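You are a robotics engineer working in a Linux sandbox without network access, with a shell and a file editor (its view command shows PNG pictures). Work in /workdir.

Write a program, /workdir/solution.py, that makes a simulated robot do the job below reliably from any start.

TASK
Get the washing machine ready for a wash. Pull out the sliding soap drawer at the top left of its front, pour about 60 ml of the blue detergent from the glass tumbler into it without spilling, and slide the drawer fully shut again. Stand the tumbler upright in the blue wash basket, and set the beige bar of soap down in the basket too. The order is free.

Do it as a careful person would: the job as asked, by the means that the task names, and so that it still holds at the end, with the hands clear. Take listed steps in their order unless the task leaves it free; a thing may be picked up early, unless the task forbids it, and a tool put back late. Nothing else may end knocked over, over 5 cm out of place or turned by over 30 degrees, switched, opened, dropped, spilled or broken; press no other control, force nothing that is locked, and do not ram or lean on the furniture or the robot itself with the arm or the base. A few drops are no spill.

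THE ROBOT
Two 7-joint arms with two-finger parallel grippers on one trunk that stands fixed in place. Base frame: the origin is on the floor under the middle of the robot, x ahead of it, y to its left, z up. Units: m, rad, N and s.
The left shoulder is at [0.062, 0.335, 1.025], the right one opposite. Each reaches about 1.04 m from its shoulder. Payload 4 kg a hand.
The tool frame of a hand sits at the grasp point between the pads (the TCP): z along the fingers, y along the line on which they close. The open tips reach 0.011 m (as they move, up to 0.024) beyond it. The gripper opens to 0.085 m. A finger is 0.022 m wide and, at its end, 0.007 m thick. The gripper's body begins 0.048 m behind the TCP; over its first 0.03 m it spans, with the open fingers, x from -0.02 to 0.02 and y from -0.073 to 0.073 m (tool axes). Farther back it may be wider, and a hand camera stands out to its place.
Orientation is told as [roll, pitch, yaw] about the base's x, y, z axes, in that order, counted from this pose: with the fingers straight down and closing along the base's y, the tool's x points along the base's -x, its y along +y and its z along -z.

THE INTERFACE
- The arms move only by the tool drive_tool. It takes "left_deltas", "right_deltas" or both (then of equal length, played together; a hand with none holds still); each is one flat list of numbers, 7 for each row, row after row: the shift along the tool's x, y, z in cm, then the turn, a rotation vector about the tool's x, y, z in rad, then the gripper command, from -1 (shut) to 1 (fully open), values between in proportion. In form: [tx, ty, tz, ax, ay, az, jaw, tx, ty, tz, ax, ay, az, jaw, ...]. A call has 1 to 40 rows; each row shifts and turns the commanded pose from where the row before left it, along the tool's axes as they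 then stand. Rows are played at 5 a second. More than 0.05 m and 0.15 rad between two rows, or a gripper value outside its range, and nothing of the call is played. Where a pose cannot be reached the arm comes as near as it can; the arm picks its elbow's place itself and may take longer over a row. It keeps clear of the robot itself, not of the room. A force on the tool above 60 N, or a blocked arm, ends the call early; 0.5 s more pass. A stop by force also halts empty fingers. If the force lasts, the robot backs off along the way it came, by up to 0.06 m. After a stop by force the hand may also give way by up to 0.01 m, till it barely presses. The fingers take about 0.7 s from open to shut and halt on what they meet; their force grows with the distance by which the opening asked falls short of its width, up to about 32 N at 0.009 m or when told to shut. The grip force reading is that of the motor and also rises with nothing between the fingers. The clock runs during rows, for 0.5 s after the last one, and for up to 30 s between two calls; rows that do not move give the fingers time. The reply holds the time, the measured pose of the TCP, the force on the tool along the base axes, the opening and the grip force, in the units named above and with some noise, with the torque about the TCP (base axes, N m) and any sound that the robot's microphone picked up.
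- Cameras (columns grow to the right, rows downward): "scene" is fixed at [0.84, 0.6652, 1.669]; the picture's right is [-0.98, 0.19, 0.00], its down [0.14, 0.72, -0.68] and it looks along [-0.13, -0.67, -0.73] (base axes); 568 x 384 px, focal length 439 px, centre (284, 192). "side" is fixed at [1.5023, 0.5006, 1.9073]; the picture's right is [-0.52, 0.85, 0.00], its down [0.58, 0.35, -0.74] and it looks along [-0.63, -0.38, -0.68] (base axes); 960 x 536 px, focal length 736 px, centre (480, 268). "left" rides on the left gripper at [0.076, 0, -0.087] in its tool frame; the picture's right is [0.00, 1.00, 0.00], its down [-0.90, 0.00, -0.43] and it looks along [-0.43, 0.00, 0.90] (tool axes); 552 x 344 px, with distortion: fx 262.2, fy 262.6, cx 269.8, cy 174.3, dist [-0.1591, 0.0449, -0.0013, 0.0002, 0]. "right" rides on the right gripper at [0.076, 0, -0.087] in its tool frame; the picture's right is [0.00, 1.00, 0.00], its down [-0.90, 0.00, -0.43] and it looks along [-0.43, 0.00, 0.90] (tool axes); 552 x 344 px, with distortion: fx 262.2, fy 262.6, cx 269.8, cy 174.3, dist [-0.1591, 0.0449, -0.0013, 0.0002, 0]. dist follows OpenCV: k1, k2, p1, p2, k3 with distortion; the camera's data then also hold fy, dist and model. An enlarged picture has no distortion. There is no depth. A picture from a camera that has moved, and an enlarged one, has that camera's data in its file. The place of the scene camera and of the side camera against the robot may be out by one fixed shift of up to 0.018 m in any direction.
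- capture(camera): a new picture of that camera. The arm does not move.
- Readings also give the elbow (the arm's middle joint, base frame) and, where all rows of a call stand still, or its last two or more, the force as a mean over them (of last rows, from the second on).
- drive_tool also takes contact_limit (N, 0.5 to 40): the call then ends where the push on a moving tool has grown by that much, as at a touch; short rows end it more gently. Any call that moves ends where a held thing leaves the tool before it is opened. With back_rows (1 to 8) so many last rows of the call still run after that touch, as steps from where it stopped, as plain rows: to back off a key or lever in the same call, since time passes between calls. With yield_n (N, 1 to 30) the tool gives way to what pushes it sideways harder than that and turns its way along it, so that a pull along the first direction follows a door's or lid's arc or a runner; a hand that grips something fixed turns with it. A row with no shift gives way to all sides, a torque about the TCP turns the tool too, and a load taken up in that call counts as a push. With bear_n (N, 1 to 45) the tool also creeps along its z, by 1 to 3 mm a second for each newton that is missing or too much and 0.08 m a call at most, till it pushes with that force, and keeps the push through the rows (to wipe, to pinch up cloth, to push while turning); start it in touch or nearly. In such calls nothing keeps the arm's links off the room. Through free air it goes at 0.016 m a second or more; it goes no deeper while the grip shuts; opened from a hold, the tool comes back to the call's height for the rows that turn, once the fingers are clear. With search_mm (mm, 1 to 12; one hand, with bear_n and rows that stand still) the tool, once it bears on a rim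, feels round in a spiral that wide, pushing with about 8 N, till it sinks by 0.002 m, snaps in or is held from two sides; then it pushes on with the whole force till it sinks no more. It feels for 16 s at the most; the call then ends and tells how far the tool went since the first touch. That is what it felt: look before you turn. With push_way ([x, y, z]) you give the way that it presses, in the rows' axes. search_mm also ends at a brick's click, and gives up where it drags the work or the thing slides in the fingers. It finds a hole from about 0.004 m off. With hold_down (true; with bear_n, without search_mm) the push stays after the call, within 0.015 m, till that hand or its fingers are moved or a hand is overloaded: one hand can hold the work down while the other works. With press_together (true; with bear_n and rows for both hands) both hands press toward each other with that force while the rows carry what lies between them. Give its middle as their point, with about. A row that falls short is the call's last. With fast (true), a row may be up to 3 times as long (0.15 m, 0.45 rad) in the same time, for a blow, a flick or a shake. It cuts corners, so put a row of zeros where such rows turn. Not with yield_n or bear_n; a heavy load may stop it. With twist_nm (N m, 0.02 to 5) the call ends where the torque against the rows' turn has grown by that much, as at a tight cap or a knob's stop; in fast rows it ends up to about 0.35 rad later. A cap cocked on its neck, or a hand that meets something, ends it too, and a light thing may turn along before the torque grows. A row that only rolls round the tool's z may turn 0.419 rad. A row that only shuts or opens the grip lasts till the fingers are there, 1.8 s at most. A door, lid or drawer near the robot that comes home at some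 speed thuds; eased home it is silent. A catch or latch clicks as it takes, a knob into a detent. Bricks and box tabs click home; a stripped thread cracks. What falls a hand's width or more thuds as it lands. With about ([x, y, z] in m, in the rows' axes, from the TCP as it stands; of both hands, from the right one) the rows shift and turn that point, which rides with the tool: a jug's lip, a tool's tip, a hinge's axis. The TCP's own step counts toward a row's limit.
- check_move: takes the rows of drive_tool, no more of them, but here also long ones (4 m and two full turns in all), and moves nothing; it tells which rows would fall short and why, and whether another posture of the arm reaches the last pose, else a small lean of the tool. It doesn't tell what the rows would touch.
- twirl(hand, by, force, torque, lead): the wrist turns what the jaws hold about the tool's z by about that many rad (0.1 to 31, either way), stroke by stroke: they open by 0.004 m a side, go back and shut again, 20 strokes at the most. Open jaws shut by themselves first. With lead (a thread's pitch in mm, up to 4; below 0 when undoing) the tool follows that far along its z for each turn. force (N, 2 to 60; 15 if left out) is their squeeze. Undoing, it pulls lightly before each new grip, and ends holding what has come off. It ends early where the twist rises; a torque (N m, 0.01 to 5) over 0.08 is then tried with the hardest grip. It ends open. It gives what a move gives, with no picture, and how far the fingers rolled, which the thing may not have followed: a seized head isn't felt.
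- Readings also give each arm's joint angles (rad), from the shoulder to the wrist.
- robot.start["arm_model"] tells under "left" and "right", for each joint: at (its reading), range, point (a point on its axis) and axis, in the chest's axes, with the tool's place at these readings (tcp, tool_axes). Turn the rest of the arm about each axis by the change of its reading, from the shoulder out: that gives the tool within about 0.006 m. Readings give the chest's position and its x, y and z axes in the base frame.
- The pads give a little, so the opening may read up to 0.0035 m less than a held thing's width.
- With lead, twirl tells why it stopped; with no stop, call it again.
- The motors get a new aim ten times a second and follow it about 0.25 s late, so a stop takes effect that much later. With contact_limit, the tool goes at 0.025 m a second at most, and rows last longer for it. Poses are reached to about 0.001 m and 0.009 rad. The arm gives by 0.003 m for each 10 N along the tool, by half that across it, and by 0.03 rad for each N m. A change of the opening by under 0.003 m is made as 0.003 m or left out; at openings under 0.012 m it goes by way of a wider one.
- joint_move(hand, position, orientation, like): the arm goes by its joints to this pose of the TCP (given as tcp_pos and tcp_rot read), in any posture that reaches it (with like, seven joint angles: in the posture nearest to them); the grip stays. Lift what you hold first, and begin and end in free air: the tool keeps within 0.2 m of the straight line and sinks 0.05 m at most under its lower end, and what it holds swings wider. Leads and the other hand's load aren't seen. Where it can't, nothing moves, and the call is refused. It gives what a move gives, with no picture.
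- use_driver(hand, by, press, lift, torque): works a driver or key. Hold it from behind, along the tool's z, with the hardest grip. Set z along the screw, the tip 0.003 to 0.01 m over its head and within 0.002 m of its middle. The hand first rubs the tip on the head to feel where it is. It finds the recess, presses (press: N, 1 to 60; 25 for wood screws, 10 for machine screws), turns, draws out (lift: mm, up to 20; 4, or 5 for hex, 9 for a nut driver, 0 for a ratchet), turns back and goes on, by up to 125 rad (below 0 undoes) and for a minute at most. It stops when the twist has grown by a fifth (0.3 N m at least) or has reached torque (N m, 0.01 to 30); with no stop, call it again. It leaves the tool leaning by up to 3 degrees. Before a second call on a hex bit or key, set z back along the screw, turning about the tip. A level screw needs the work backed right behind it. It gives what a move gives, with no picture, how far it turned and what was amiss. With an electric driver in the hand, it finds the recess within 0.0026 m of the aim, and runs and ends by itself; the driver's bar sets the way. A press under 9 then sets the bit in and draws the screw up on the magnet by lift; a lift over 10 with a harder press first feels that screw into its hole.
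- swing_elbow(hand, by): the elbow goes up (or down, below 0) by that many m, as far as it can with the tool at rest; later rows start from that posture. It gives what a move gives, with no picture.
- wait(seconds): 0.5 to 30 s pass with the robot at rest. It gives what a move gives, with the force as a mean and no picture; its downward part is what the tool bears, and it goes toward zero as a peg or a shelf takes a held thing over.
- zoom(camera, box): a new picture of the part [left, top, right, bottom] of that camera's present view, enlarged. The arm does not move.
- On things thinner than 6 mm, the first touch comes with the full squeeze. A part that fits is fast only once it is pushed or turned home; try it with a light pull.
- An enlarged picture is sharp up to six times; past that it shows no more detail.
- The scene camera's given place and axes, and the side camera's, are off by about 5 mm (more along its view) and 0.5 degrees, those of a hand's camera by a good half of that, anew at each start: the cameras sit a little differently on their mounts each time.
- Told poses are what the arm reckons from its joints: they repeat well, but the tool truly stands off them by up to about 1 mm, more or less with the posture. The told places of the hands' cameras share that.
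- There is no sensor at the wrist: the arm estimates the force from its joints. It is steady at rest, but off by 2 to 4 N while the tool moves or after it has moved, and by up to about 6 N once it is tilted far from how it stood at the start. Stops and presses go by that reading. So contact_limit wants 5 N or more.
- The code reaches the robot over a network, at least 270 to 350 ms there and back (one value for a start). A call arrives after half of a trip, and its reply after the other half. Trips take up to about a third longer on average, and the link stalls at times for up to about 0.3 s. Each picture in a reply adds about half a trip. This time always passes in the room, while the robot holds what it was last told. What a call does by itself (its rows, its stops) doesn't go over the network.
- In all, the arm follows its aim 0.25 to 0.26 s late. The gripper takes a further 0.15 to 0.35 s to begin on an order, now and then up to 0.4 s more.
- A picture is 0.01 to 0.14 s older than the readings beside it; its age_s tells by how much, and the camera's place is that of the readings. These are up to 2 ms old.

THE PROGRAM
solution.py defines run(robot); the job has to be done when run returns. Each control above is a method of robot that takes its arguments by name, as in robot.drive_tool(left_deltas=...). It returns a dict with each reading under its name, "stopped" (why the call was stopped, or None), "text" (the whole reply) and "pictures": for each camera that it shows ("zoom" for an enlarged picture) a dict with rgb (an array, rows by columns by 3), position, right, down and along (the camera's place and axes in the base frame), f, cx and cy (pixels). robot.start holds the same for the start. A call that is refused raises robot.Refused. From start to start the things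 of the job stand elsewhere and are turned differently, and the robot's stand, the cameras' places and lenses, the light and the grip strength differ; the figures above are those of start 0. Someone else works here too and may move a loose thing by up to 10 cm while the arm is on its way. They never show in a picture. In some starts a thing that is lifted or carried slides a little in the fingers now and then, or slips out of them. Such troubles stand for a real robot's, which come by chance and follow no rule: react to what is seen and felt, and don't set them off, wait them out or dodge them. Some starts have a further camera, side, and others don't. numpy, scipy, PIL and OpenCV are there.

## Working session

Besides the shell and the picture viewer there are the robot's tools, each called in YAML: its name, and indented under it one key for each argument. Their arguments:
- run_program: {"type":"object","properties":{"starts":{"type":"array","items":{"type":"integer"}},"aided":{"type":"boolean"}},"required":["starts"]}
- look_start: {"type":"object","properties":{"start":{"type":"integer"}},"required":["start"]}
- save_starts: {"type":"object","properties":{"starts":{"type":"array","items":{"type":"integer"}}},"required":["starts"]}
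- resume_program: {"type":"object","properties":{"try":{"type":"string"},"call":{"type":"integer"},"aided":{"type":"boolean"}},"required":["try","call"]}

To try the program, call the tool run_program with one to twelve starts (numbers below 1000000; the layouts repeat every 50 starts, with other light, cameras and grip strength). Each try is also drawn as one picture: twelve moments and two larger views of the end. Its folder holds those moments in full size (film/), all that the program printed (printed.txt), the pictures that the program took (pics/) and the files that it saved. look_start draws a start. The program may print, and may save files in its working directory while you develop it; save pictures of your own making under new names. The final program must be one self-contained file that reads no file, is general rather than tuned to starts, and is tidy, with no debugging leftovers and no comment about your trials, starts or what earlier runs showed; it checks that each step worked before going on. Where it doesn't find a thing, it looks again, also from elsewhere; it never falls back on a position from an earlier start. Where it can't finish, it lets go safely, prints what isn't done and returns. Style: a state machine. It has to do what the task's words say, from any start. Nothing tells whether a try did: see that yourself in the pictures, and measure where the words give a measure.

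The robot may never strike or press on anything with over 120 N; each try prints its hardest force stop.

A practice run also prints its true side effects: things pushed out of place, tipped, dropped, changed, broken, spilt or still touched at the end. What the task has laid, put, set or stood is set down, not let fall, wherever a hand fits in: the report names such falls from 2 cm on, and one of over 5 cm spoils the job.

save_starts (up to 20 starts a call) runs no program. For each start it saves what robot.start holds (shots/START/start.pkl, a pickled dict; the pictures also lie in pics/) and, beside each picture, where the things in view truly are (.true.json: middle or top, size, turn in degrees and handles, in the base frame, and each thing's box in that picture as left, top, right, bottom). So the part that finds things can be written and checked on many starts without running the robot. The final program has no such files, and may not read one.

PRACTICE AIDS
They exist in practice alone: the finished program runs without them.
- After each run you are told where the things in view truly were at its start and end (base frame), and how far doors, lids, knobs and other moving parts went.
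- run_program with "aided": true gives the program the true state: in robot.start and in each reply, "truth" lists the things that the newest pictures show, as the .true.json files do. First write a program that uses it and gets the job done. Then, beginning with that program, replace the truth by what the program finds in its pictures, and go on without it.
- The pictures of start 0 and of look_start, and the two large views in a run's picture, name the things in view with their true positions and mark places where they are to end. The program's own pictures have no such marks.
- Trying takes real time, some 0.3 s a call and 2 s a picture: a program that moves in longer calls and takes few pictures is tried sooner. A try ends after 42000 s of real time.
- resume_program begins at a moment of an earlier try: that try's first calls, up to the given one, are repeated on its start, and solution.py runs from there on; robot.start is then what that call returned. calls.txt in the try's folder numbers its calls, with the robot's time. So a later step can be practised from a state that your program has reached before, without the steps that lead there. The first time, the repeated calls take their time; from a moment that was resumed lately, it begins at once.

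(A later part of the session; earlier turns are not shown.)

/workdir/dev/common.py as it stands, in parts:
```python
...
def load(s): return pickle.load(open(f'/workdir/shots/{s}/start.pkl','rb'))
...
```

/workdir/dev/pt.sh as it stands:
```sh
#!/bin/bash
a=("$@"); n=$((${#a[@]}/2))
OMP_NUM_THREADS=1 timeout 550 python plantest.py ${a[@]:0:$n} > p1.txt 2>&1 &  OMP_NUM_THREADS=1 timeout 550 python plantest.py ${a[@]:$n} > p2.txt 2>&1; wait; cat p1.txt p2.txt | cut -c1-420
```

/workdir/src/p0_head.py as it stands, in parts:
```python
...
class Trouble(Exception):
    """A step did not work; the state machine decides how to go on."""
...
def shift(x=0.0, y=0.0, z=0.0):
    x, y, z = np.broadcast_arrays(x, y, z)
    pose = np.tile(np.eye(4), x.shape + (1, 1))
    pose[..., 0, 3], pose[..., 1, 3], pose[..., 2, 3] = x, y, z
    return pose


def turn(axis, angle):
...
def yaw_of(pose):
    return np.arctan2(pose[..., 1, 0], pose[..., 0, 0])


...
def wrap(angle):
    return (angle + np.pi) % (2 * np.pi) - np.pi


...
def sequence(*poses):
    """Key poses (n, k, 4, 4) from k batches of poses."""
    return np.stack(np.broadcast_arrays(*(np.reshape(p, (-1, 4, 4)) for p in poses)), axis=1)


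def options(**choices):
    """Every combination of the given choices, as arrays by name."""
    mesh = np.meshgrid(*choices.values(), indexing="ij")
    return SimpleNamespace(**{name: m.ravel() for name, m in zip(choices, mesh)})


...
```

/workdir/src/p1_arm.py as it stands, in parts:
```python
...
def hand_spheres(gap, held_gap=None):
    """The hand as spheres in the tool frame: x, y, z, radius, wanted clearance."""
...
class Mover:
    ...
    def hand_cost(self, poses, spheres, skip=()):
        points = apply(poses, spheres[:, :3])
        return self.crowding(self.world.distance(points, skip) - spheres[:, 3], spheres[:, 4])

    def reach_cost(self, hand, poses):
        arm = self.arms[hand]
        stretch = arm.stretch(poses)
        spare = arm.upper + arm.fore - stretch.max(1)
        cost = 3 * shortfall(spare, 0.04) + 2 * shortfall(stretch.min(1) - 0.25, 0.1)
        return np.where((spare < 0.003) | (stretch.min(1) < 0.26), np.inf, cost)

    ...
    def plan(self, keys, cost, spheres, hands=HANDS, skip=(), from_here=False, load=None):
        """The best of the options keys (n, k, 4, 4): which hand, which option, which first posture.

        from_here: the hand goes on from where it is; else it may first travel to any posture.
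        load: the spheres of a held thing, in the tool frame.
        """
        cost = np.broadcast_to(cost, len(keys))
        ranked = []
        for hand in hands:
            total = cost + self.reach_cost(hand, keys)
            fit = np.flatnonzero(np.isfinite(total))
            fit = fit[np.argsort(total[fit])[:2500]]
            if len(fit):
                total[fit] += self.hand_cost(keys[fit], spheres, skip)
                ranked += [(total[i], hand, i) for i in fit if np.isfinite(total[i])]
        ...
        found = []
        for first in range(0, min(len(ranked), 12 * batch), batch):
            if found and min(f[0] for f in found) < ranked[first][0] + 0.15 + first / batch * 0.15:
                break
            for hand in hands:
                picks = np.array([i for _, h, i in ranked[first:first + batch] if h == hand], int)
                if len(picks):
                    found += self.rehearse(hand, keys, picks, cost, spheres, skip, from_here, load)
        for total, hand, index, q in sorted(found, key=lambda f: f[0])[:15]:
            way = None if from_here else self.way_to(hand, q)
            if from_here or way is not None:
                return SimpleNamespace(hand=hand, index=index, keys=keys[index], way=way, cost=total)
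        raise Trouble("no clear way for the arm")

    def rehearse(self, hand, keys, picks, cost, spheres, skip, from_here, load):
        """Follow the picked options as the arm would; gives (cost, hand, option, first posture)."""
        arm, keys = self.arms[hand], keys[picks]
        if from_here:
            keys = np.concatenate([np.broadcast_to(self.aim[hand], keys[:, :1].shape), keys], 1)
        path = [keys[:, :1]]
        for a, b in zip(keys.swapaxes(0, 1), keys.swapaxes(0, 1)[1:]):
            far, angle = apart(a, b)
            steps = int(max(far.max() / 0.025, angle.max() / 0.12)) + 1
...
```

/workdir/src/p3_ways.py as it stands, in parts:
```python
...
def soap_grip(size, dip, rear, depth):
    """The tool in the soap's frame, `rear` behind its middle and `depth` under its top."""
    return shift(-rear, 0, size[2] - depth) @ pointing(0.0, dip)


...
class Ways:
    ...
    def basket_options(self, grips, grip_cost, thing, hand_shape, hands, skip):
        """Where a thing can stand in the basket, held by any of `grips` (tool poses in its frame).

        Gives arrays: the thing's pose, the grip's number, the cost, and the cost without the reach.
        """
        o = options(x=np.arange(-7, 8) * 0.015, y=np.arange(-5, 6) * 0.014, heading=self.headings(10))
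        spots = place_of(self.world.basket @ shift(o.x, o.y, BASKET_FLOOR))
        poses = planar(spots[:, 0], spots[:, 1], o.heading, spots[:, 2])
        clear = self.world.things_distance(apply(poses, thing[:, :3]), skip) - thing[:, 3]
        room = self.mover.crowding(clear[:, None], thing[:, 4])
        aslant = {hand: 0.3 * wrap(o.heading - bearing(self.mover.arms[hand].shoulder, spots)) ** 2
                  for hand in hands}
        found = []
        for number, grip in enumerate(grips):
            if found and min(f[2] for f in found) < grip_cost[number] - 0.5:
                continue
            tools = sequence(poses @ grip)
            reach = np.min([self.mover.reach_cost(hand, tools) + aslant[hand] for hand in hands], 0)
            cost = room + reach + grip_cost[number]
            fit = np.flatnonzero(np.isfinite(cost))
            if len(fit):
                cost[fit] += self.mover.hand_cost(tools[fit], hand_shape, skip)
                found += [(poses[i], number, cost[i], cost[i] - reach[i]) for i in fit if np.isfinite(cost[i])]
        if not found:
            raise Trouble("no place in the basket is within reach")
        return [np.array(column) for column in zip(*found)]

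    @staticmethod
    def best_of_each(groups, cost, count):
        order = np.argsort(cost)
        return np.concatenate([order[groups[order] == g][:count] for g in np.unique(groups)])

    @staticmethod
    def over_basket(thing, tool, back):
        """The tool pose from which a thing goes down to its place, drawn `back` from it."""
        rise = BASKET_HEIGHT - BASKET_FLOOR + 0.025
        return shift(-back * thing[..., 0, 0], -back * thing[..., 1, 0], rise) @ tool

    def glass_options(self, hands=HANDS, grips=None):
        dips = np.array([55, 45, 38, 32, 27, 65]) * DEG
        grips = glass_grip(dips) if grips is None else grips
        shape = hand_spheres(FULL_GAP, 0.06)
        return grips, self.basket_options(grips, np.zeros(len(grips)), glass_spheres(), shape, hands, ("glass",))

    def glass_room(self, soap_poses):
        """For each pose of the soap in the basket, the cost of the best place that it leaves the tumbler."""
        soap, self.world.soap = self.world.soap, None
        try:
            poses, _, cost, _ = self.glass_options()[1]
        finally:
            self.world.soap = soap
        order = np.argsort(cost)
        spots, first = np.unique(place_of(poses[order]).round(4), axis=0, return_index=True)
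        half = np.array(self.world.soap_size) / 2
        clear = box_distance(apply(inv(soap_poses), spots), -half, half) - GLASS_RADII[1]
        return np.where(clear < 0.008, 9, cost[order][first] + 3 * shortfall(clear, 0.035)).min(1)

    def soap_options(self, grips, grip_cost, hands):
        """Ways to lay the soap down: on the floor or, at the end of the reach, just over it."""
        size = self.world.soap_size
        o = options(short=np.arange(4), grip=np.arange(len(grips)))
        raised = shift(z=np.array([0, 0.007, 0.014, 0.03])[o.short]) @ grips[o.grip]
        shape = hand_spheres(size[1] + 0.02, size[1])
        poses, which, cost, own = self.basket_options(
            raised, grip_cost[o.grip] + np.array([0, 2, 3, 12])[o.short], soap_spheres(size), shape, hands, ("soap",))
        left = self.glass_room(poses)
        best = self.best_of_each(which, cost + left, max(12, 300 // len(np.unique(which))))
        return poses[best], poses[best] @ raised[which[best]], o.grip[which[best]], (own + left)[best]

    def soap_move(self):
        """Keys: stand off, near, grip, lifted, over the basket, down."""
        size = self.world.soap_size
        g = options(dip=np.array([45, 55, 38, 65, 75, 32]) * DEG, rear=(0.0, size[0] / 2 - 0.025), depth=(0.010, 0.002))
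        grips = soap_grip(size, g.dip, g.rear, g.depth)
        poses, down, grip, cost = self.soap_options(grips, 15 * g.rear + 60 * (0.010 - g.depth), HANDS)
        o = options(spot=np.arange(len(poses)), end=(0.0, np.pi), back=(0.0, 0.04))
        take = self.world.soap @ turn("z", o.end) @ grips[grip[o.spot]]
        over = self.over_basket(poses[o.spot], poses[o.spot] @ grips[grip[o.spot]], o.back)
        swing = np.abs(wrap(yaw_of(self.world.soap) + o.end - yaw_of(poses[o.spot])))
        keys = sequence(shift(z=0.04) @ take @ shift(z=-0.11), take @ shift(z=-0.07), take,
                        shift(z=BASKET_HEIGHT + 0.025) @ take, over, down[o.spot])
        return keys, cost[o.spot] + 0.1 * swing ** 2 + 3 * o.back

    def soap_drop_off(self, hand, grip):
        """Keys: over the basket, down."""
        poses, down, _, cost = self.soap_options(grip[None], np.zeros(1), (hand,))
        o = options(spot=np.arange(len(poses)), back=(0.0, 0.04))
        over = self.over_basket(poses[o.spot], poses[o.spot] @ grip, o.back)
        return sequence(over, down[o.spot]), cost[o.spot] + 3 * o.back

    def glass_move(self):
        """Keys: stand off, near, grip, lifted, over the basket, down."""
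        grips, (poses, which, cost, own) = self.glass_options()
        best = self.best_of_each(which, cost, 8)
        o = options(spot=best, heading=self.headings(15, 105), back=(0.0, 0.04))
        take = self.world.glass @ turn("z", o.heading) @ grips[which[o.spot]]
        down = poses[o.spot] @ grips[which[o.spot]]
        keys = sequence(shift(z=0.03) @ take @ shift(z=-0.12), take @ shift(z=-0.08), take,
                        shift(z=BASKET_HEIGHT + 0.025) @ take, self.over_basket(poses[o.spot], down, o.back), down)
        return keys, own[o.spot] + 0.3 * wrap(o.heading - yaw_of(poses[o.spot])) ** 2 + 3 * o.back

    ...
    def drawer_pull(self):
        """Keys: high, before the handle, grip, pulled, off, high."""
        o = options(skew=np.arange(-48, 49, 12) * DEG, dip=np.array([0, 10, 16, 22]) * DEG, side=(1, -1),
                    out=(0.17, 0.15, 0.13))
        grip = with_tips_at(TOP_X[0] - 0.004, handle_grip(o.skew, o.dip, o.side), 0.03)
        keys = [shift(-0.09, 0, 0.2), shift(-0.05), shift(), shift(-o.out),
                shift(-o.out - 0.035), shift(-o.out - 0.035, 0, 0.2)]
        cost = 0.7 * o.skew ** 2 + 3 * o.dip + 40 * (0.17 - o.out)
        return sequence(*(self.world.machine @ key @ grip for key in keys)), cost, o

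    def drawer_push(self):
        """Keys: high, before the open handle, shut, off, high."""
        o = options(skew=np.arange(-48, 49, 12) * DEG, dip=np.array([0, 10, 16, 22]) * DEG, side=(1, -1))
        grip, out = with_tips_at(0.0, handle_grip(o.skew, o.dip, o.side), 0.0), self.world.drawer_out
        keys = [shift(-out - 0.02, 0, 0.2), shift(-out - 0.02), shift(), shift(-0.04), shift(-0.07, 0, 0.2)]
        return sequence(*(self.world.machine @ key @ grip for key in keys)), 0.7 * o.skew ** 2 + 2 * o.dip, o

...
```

```bash
cd /workdir; python - <<'E'
p='src/p1_arm.py'; s=open(p).read()
a=s.index('        cost = np.broadcast_to(cost, len(keys))'); b=s.index('        for total, hand, index, q in sorted(found')
s=s[:a]+'''        costs = dict(zip(hands, np.broadcast_to(cost, (len(hands), len(keys)))))
        ranked = []
        for hand in hands:
            total = costs[hand] + self.reach_cost(hand, keys)
            fit = np.flatnonzero(np.isfinite(total))
            fit = fit[np.argsort(total[fit])[:2500]]
            if len(fit):
                total[fit] += self.hand_cost(keys[fit], spheres, skip)
                ranked += [(total[i], hand, i) for i in fit if np.isfinite(total[i])]
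        ranked.sort()
        size, found, first = 150 if from_here else 20, [], 0
        for stride in (1, 1, 1, 2, 2, 3, 4, 6, 8, 12, 16, 24, 32):
            batch, first = ranked[first:first + size * stride:stride], first + size * stride
            if not batch or found and min(f[0] for f in found) < batch[0][0] + 0.1 + 0.1 * stride:
                break
            for hand in hands:
                picks = np.array([i for _, h, i in batch if h == hand], int)
                if len(picks):
                    found += self.rehearse(hand, keys, picks, costs[hand], spheres, skip, from_here, load)
'''+s[b:]
s=s.replace('''    def rehearse(self, hand, keys, picks, cost, spheres, skip, from_here, load):''','''    def rate(self, hand, keys, spheres, skip):
        """The cost of each of a few options for this hand."""
        costs = np.full(len(keys), np.inf)
        for total, _, index, _ in self.rehearse(hand, keys, np.arange(len(keys)), np.zeros(len(keys)), spheres, skip):
            costs[index] = min(costs[index], total)
        return costs

    def rehearse(self, hand, keys, picks, cost, spheres, skip, from_here=False, load=None):''')
s=s.replace("        from_here: the hand goes","        cost: one for each option, or for each hand and option.\n        from_here: the hand goes")
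open(p,'w').write(s)
p='src/p3_ways.py'; s=open(p).read()
a=s.index('    def soap_move'); b=s.index('    def soap_drop_off')
s=s[:a]+'''    @staticmethod
    def pick_up(take):
        """Keys: stand off, near, grip, lifted."""
        return [shift(z=0.04) @ take @ shift(z=-0.115), take @ shift(z=-0.075), take,
                shift(z=BASKET_HEIGHT + 0.025) @ take]

    def soap_takes(self):
        """Grips from either end of the soap: the grips, their cost, and the tool poses (2, n)."""
        size = self.world.soap_size
        o = options(dip=np.array([45, 55, 38, 65, 75, 32]) * DEG, rear=(0.0, size[0] / 2 - 0.025), depth=(0.01, 0.002))
        grips = soap_grip(size, o.dip, o.rear, o.depth)
        return grips, 15 * o.rear + 60 * (0.01 - o.depth), self.world.soap @ turn("z", [[0], [np.pi]]) @ grips

    def soap_move(self):
        """Keys: picking up, over the basket, down."""
        grips, grip_cost, takes = self.soap_takes()
        shape = hand_spheres(FULL_GAP, self.world.soap_size[1])
        keys, costs = [], []
        for hand in HANDS:
            rated = self.mover.rate(hand, sequence(*self.pick_up(takes)), shape, ("soap",)).reshape(2, -1)
            try:
                poses, down, grip, cost = self.soap_options(grips, grip_cost + rated.min(0), (hand,))
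            except Trouble:
                continue
            o = options(spot=np.arange(len(poses)), end=(0, 1), back=(0.0, 0.04))
            grip = grip[o.spot]
            over = self.over_basket(poses[o.spot], poses[o.spot] @ grips[grip], o.back)
            swing = wrap(yaw_of(self.world.soap) + np.pi * o.end - yaw_of(poses[o.spot]))
            cost = cost[o.spot] + rated[o.end, grip] - 1.5 * rated.min(0)[grip] + 0.1 * swing ** 2 + 3 * o.back
            keys.append(sequence(*self.pick_up(takes[o.end, grip]), over, down[o.spot]))
            costs.append([cost + (0 if h == hand else np.inf) for h in HANDS])
        if not keys:
            raise Trouble("no hand can take the soap to the basket")
        return np.concatenate(keys), np.concatenate(costs, 1)

'''+s[b:]
s=s.replace('''        keys = sequence(shift(z=0.03) @ take @ shift(z=-0.12), take @ shift(z=-0.08), take,
                        shift(z=BASKET_HEIGHT + 0.025) @ take, self.over_basket(poses[o.spot], down, o.back), down)''','''        keys = sequence(*self.pick_up(take), self.over_basket(poses[o.spot], down, o.back), down)''')
s=s.replace('''        """Keys: stand off, near, grip, lifted, over the basket, down."""
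        grips, (poses''','''        """Keys: picking up, over the basket, down."""
        grips, (poses''')
s=s.replace('''            if found and min(f[2] for f in found) < grip_cost[number] - 0.5:''','''            if min([f[2] + 0.5 for f in found], default=1e9) < grip_cost[number]:''')
s=s.replace("cost = 0.7 * o.skew ** 2 + 3 * o.dip + 40 * (0.17 - o.out)","cost = 0.9 * o.skew ** 2 + 3 * o.dip + 25 * (0.17 - o.out)")
s=s.replace('''o = options(skew=np.arange(-48, 49, 12) * DEG, dip=np.array([0, 10, 16, 22]) * DEG, side=(1, -1))''','''o = options(skew=np.arange(-48, 49, 12) * DEG, dip=np.array([0, 15, 30, 40]) * DEG, side=(1, -1))''')
s=s.replace("0.7 * o.skew ** 2 + 2 * o.dip, o","0.7 * o.skew ** 2 + o.dip, o")
open(p,'w').write(s)
E
cd dev;  ./pt.sh 0 1 5 21 48 18 31 7
```

```text
0 rest l 0.2 (0s) rest r 0.2v (0s) soap r 4.3v (2s) [hd -26 dip 32][hd 60 dip 32] drop 0.000 gz 0.038 pull l 0.2 (0s) [0 d0 0.17] pour l 0.3 (0s) here l 0.1 (0s) [hd 30 dip 20][22 az -20] aside l 0.4 (0s) [ 0.14 -0.2 ] push l 0.2 (0s) glass r 0.4v (1s) [hd 60 dip 32][hd 40 dip 32]
1 rest l 0.2 (0s) rest r 0.2 (0s) soap l 10.1v (2s) [hd -77 dip 38][hd -10 dip 38] drop 0.007 gz 0.038 pull l 1.4 (0s) [36 d16 0.17] pour r 0.3 (1s) here r 0.1 (0s) [hd -15 dip 20][0 az 0] aside r 0.1 (0s) [0.14 0.04] push r 0.8 (0s) glass l 2.4 (1s) [hd -45 dip 32][hd -20 dip 32]
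5 rest l 0.2 (0s) rest r 0.2 (0s) soap r 0.8 (1s) [hd 48 dip 45][hd 30 dip 45] drop 0.000 gz 0.030 pull l 2.4 (0s) [48 d22 0.17] pour r 0.3v (1s) here r 0.1 (0s) [hd 0 dip 20][15 az 0] aside r 0.1 (0s) [0.14 0.04] push r 1.1 (0s) glass l 0.3 (0s) [hd -30 dip 45][hd -30 dip 45]
21 rest l 0.3 (0s) rest r 0.2 (0s) soap r 2.0v (1s) [hd 66 dip 38][hd 30 dip 38] drop 0.000 gz 0.030 pull l 2.4 (0s) [48 d22 0.17] pour r 0.3v (1s) here r 0.1 (0s) [hd 0 dip 20][15 az 0] aside r 0.1 (0s) [0.14 0.04] push r 1.1 (0s) glass l 0.3 (0s) [hd 30 dip 38][hd 20 dip 38]
48 rest l 0.2 (0s) rest r 0.2v (0s) soap r 12.7v (1s) [hd 75 dip 38][hd 60 dip 38] drop 0.007 gz 0.038 pull l 0.2 (0s) [0 d0 0.17] pour l 0.3 (0s) here l 0.1 (0s) [hd 30 dip 20][30 az -10] aside l 0.4 (0s) [ 0.14 -0.2 ] push l 0.2 (0s) glass r 5.9v (0s) [hd 90 dip 32][hd 70 dip 32]
18 rest l 0.2 (0s) rest r 0.2v (0s) soap r 4.3v (1s) [hd 90 dip 45][hd 60 dip 45] drop 0.000 gz 0.030 pull l 0.2 (0s) [0 d0 0.17] pour l 0.3 (0s) here l 0.1 (0s) [hd 30 dip 20][30 az -10] aside l 0.4 (0s) [ 0.14 -0.2 ] push l 0.2 (0s) glass r 2.3v (0s) [hd 30 dip 32][hd 40 dip 32]
31 rest l 2.1 (0s) rest r 0.1 (0s) soap l 0.4 (2s) [hd -58 dip 65][hd 10 dip 65] drop 0.000 gz 0.030 pull l 1.4 (0s) [0 d10 0.15] pour l 0.5 (0s) here l 0.0 (0s) [hd -15 dip 20][-15 az 0] aside l 0.1 (0s) [0.14 0.04] push l 0.4 (0s) glass l 0.1 (1s) [hd 15 dip 55][hd 10 dip 55]
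7 rest l 0.2 (0s) rest r 1.1v (0s) soap r 1.6v (3s) [hd 180 dip 55][hd 60 dip 55] drop 0.000 gz 0.030 pull l 0.6 (0s) [36 d0 0.17] pour r 0.3v (1s) here r 0.0 (0s) [hd 15 dip 20][15 az 0] aside r 0.1 (0s) [0.14 0.04] push l 0.4 (0s) glass r 0.2v (1s) [hd 45 dip 38][hd 40 dip 38]
```

```bash
cd /workdir; df -h . | tail -1; ls runs/007_start0/pics | head -8; cat runs/007_start0/pics/$(ls runs/007_start0/pics | grep zoom.json | head -1); echo; python - <<'E'
import pickle
S=pickle.load(open('shots/0/start.pkl','rb'))
for k,p in S['pictures'].items(): print(k,{a:(b if a!='rgb' else b.shape) for a,b in p.items()})
print([k for k in S])
E
cat shots/0/pics/000_scene.true.json | head -c 1800; head -c 1500 runs/007_start0/calls.txt
```

```text
/dev/vda        252G  1.8G   80G   3% /
043_zoom.json
043_zoom.png
048_left.json
048_left.png
051_left.json
051_left.png
053_left.json
053_left.png
{"position": [1.5023, 0.5006, 1.9073], "right": [-0.519, 0.8548, 0.0], "down": [0.5788, 0.3514, -0.7359], "along": [-0.629, -0.3819, -0.6771], "f": 2466.7, "cx": 198.6, "cy": -278.1, "age_s": 0.1}
scene {'position': array([0.84  , 0.6652, 1.669 ]), 'right': array([-0.9825,  0.1862,  0.    ]), 'down': array([ 0.1367,  0.7214, -0.6789]), 'along': array([-0.1264, -0.667 , -0.7342]), 'f': 438.8, 'cx': 284.0, 'cy': 192.0, 'age_s': 0.094, 'rgb': (384, 568, 3)}
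right {'position': array([ 0.3398, -0.1974,  1.2465]), 'right': array([ 2.9e-03,  1.0e+00, -3.0e-04]), 'down': array([ 0.9026, -0.0026,  0.4305]), 'along': array([ 0.4305, -0.0015, -0.9026]), 'f': 262.2, 'cx': 269.8, 'cy': 174.3, 'fy': 262.6, 'dist': array([-0.1591,  0.0449, -0.0013,  0.0002,  0.    ]), 'model': 'radial', 'age_s': 0.046, 'rgb': (344, 552, 3)}
left {'position': array([0.2591, 0.1684, 1.2601]), 'right': array([0.0027, 1.    , 0.0013]), 'down': array([ 0.9025, -0.003 ,  0.4307]), 'along': array([ 0.4307,  0.    , -0.9025]), 'f': 262.2, 'cx': 269.8, 'cy': 174.3, 'fy': 262.6, 'dist': array([-0.1591,  0.0449, -0.0013,  0.0002,  0.    ]), 'model': 'radial', 'age_s': 0.019, 'rgb': (344, 552, 3)}
side {'position': array([1.5023, 0.5006, 1.9073]), 'right': array([-0.519 ,  0.8548,  0.    ]), 'down': array([ 0.5788,  0.3514, -0.7359]), 'along': array([-0.629 , -0.3819, -0.6771]), 'f': 736.3, 'cx': 480.0, 'cy': 268.0, 'age_s': 0.076, 'rgb': (536, 960, 3)}
['stopped', 'text', 't', 'left_tcp_pos', 'left_tcp_rot', 'left_contact_force', 'left_ft_torque', 'left_finger_gap', 'left_gripper_force', 'left_joint angles', 'left_elbow', 'right_tcp_pos', 'right_tcp_rot', 'right_contact_force', 'right_ft_torque', 'right_finger_gap', 'right_gripper_force', 'right_joint angles', 'right_elbow', 'chest position', 'chest axes', 'pictures', 'arm_model']
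{"time_s": 0.0, "things": [{"name": "washing machine soap drawer", "centre": [0.872, 0.098, 0.77], "handles": [[0.8, 0.175, 0.751]], "moves": "slides", "axis": [-0.71, 0.71, 0.0], "now": 0.0, "shut_open": [0.0, 0.2], "box": [212, 251, 274, 340]}, {"name": "detergent tumbler", "centre": [0.883, 0.043, 0.895], "size": [0.064, 0.061, 0.09], "yaw": 148.0, "tilt": 0, "foot_top_z": [0.85, 0.94], "box": [191, 204, 222, 249]}, {"name": "wash basket", "centre": [0.993, -0.133, 0.905], "size": [0.34, 0.26, 0.11], "yaw": 41.0, "tilt": 0, "foot_top_z": [0.85, 0.96], "box": [64, 108, 235, 253]}, {"name": "laundry soap", "centre": [0.638, -0.156, 0.87], "size": [0.085, 0.055, 0.04], "yaw": 109.0, "tilt": 0, "foot_top_z": [0.85, 0.89], "box": [281, 144, 314, 179]}, {"name": "washing machine start button", "centre": [0.501, -0.155, 0.76], "handles": [[0.5, -0.153, 0.76]], "moves": "slides", "axis": [0.71, -0.71, 0.0], "now": -0.0, "shut_open": [0.0, 0.002]}, {"name": "red pepper", "centre": [0.47, -0.401, 0.815], "size": [0.05, 0.125, 0.036], "yaw": -135.0, "tilt": 9, "foot_top_z": [0.788, 0.841], "box": [313, 102, 351, 124]}, {"name": "washing machine power button", "centre": [0.575, -0.08, 0.76], "handles": [[0.574, -0.079, 0.76]], "moves": "slides", "axis": [0.71, -0.71, 0.0], "now": -0.0, "shut_open": [0.0, 0.002]}]}1 9.1 s joint_move
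2 10.7 s drive_tool
3 11.0 s capture
4 11.6 s zoom
5 13.2 s drive_tool
6 14.8 s drive_tool
7 15.2 s capture
8 15.7 s zoom
9 17.6 s drive_tool
10 21.2 s drive_tool
11 22.2 s drive_tool
12 24.3 s drive_tool
13 25.4 s drive_tool
14 27.0 s drive_tool
15 28.7 s drive_tool
16 29.0 s capture
17 31.3 s drive_tool
18 32.7 s drive_tool
19 34.3 s drive_tool
20 36.5 s drive_tool
21 38.3 s drive_tool
22 40.0 s drive_tool
23 40.3 s capture
24 42.5 s drive_tool
25 43.7 s drive_tool
26 45.7 s drive_tool
27 49.3 s drive_tool
28 49.6 s capture
29 52.0 s drive_tool
30 52.4 s capture
31 52.8 s capture
32 53.3 s zoom
33 53.8 s capture
34 54.3 s zoom
35 57.9 s drive_tool
36 59.9 s drive_tool
37 62.1 s drive_tool
38 62.4 s capture
39 64.7 s drive_tool
40 65.0 s capture
41 66.8 s drive_tool
42 67.2 s capture
43 71.3 s drive_tool
44 74.8 s drive_tool
45 75.1 s capture
46 78.0 s drive_tool
47 78.4 s capture
48 81.0 s drive_tool
49 81.3 s capture
50 81.8 s capture
51 82.3 s zoom
52 84.9 s drive_tool
53 85.3 s capture
54 85.7 s zoom
55 86.2 s capture
56 88.0 s drive_tool
57 88.4 s capture
58 90.9 s wait
59 91.2 s capture
60 93.7 s wait
61 94.0 s capture
62 96.5 s wait
63 96.8 s capture
64 97.3 s capture
65 97.8 s zoom
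66 103.4 s drive_tool
67 103.7 s capture
68 108.1 s drive_tool
69 111.7 s drive_tool
70 113.3 s drive_tool
71 115.9 s drive_tool
72 117.5 s drive_tool
73 117.8 s capture
74 118.3 s zoom
75 119.7 s drive_tool
76 120.0 s capture
77 120.5 s zoom
78 123.7 s drive_tool
79 124
```

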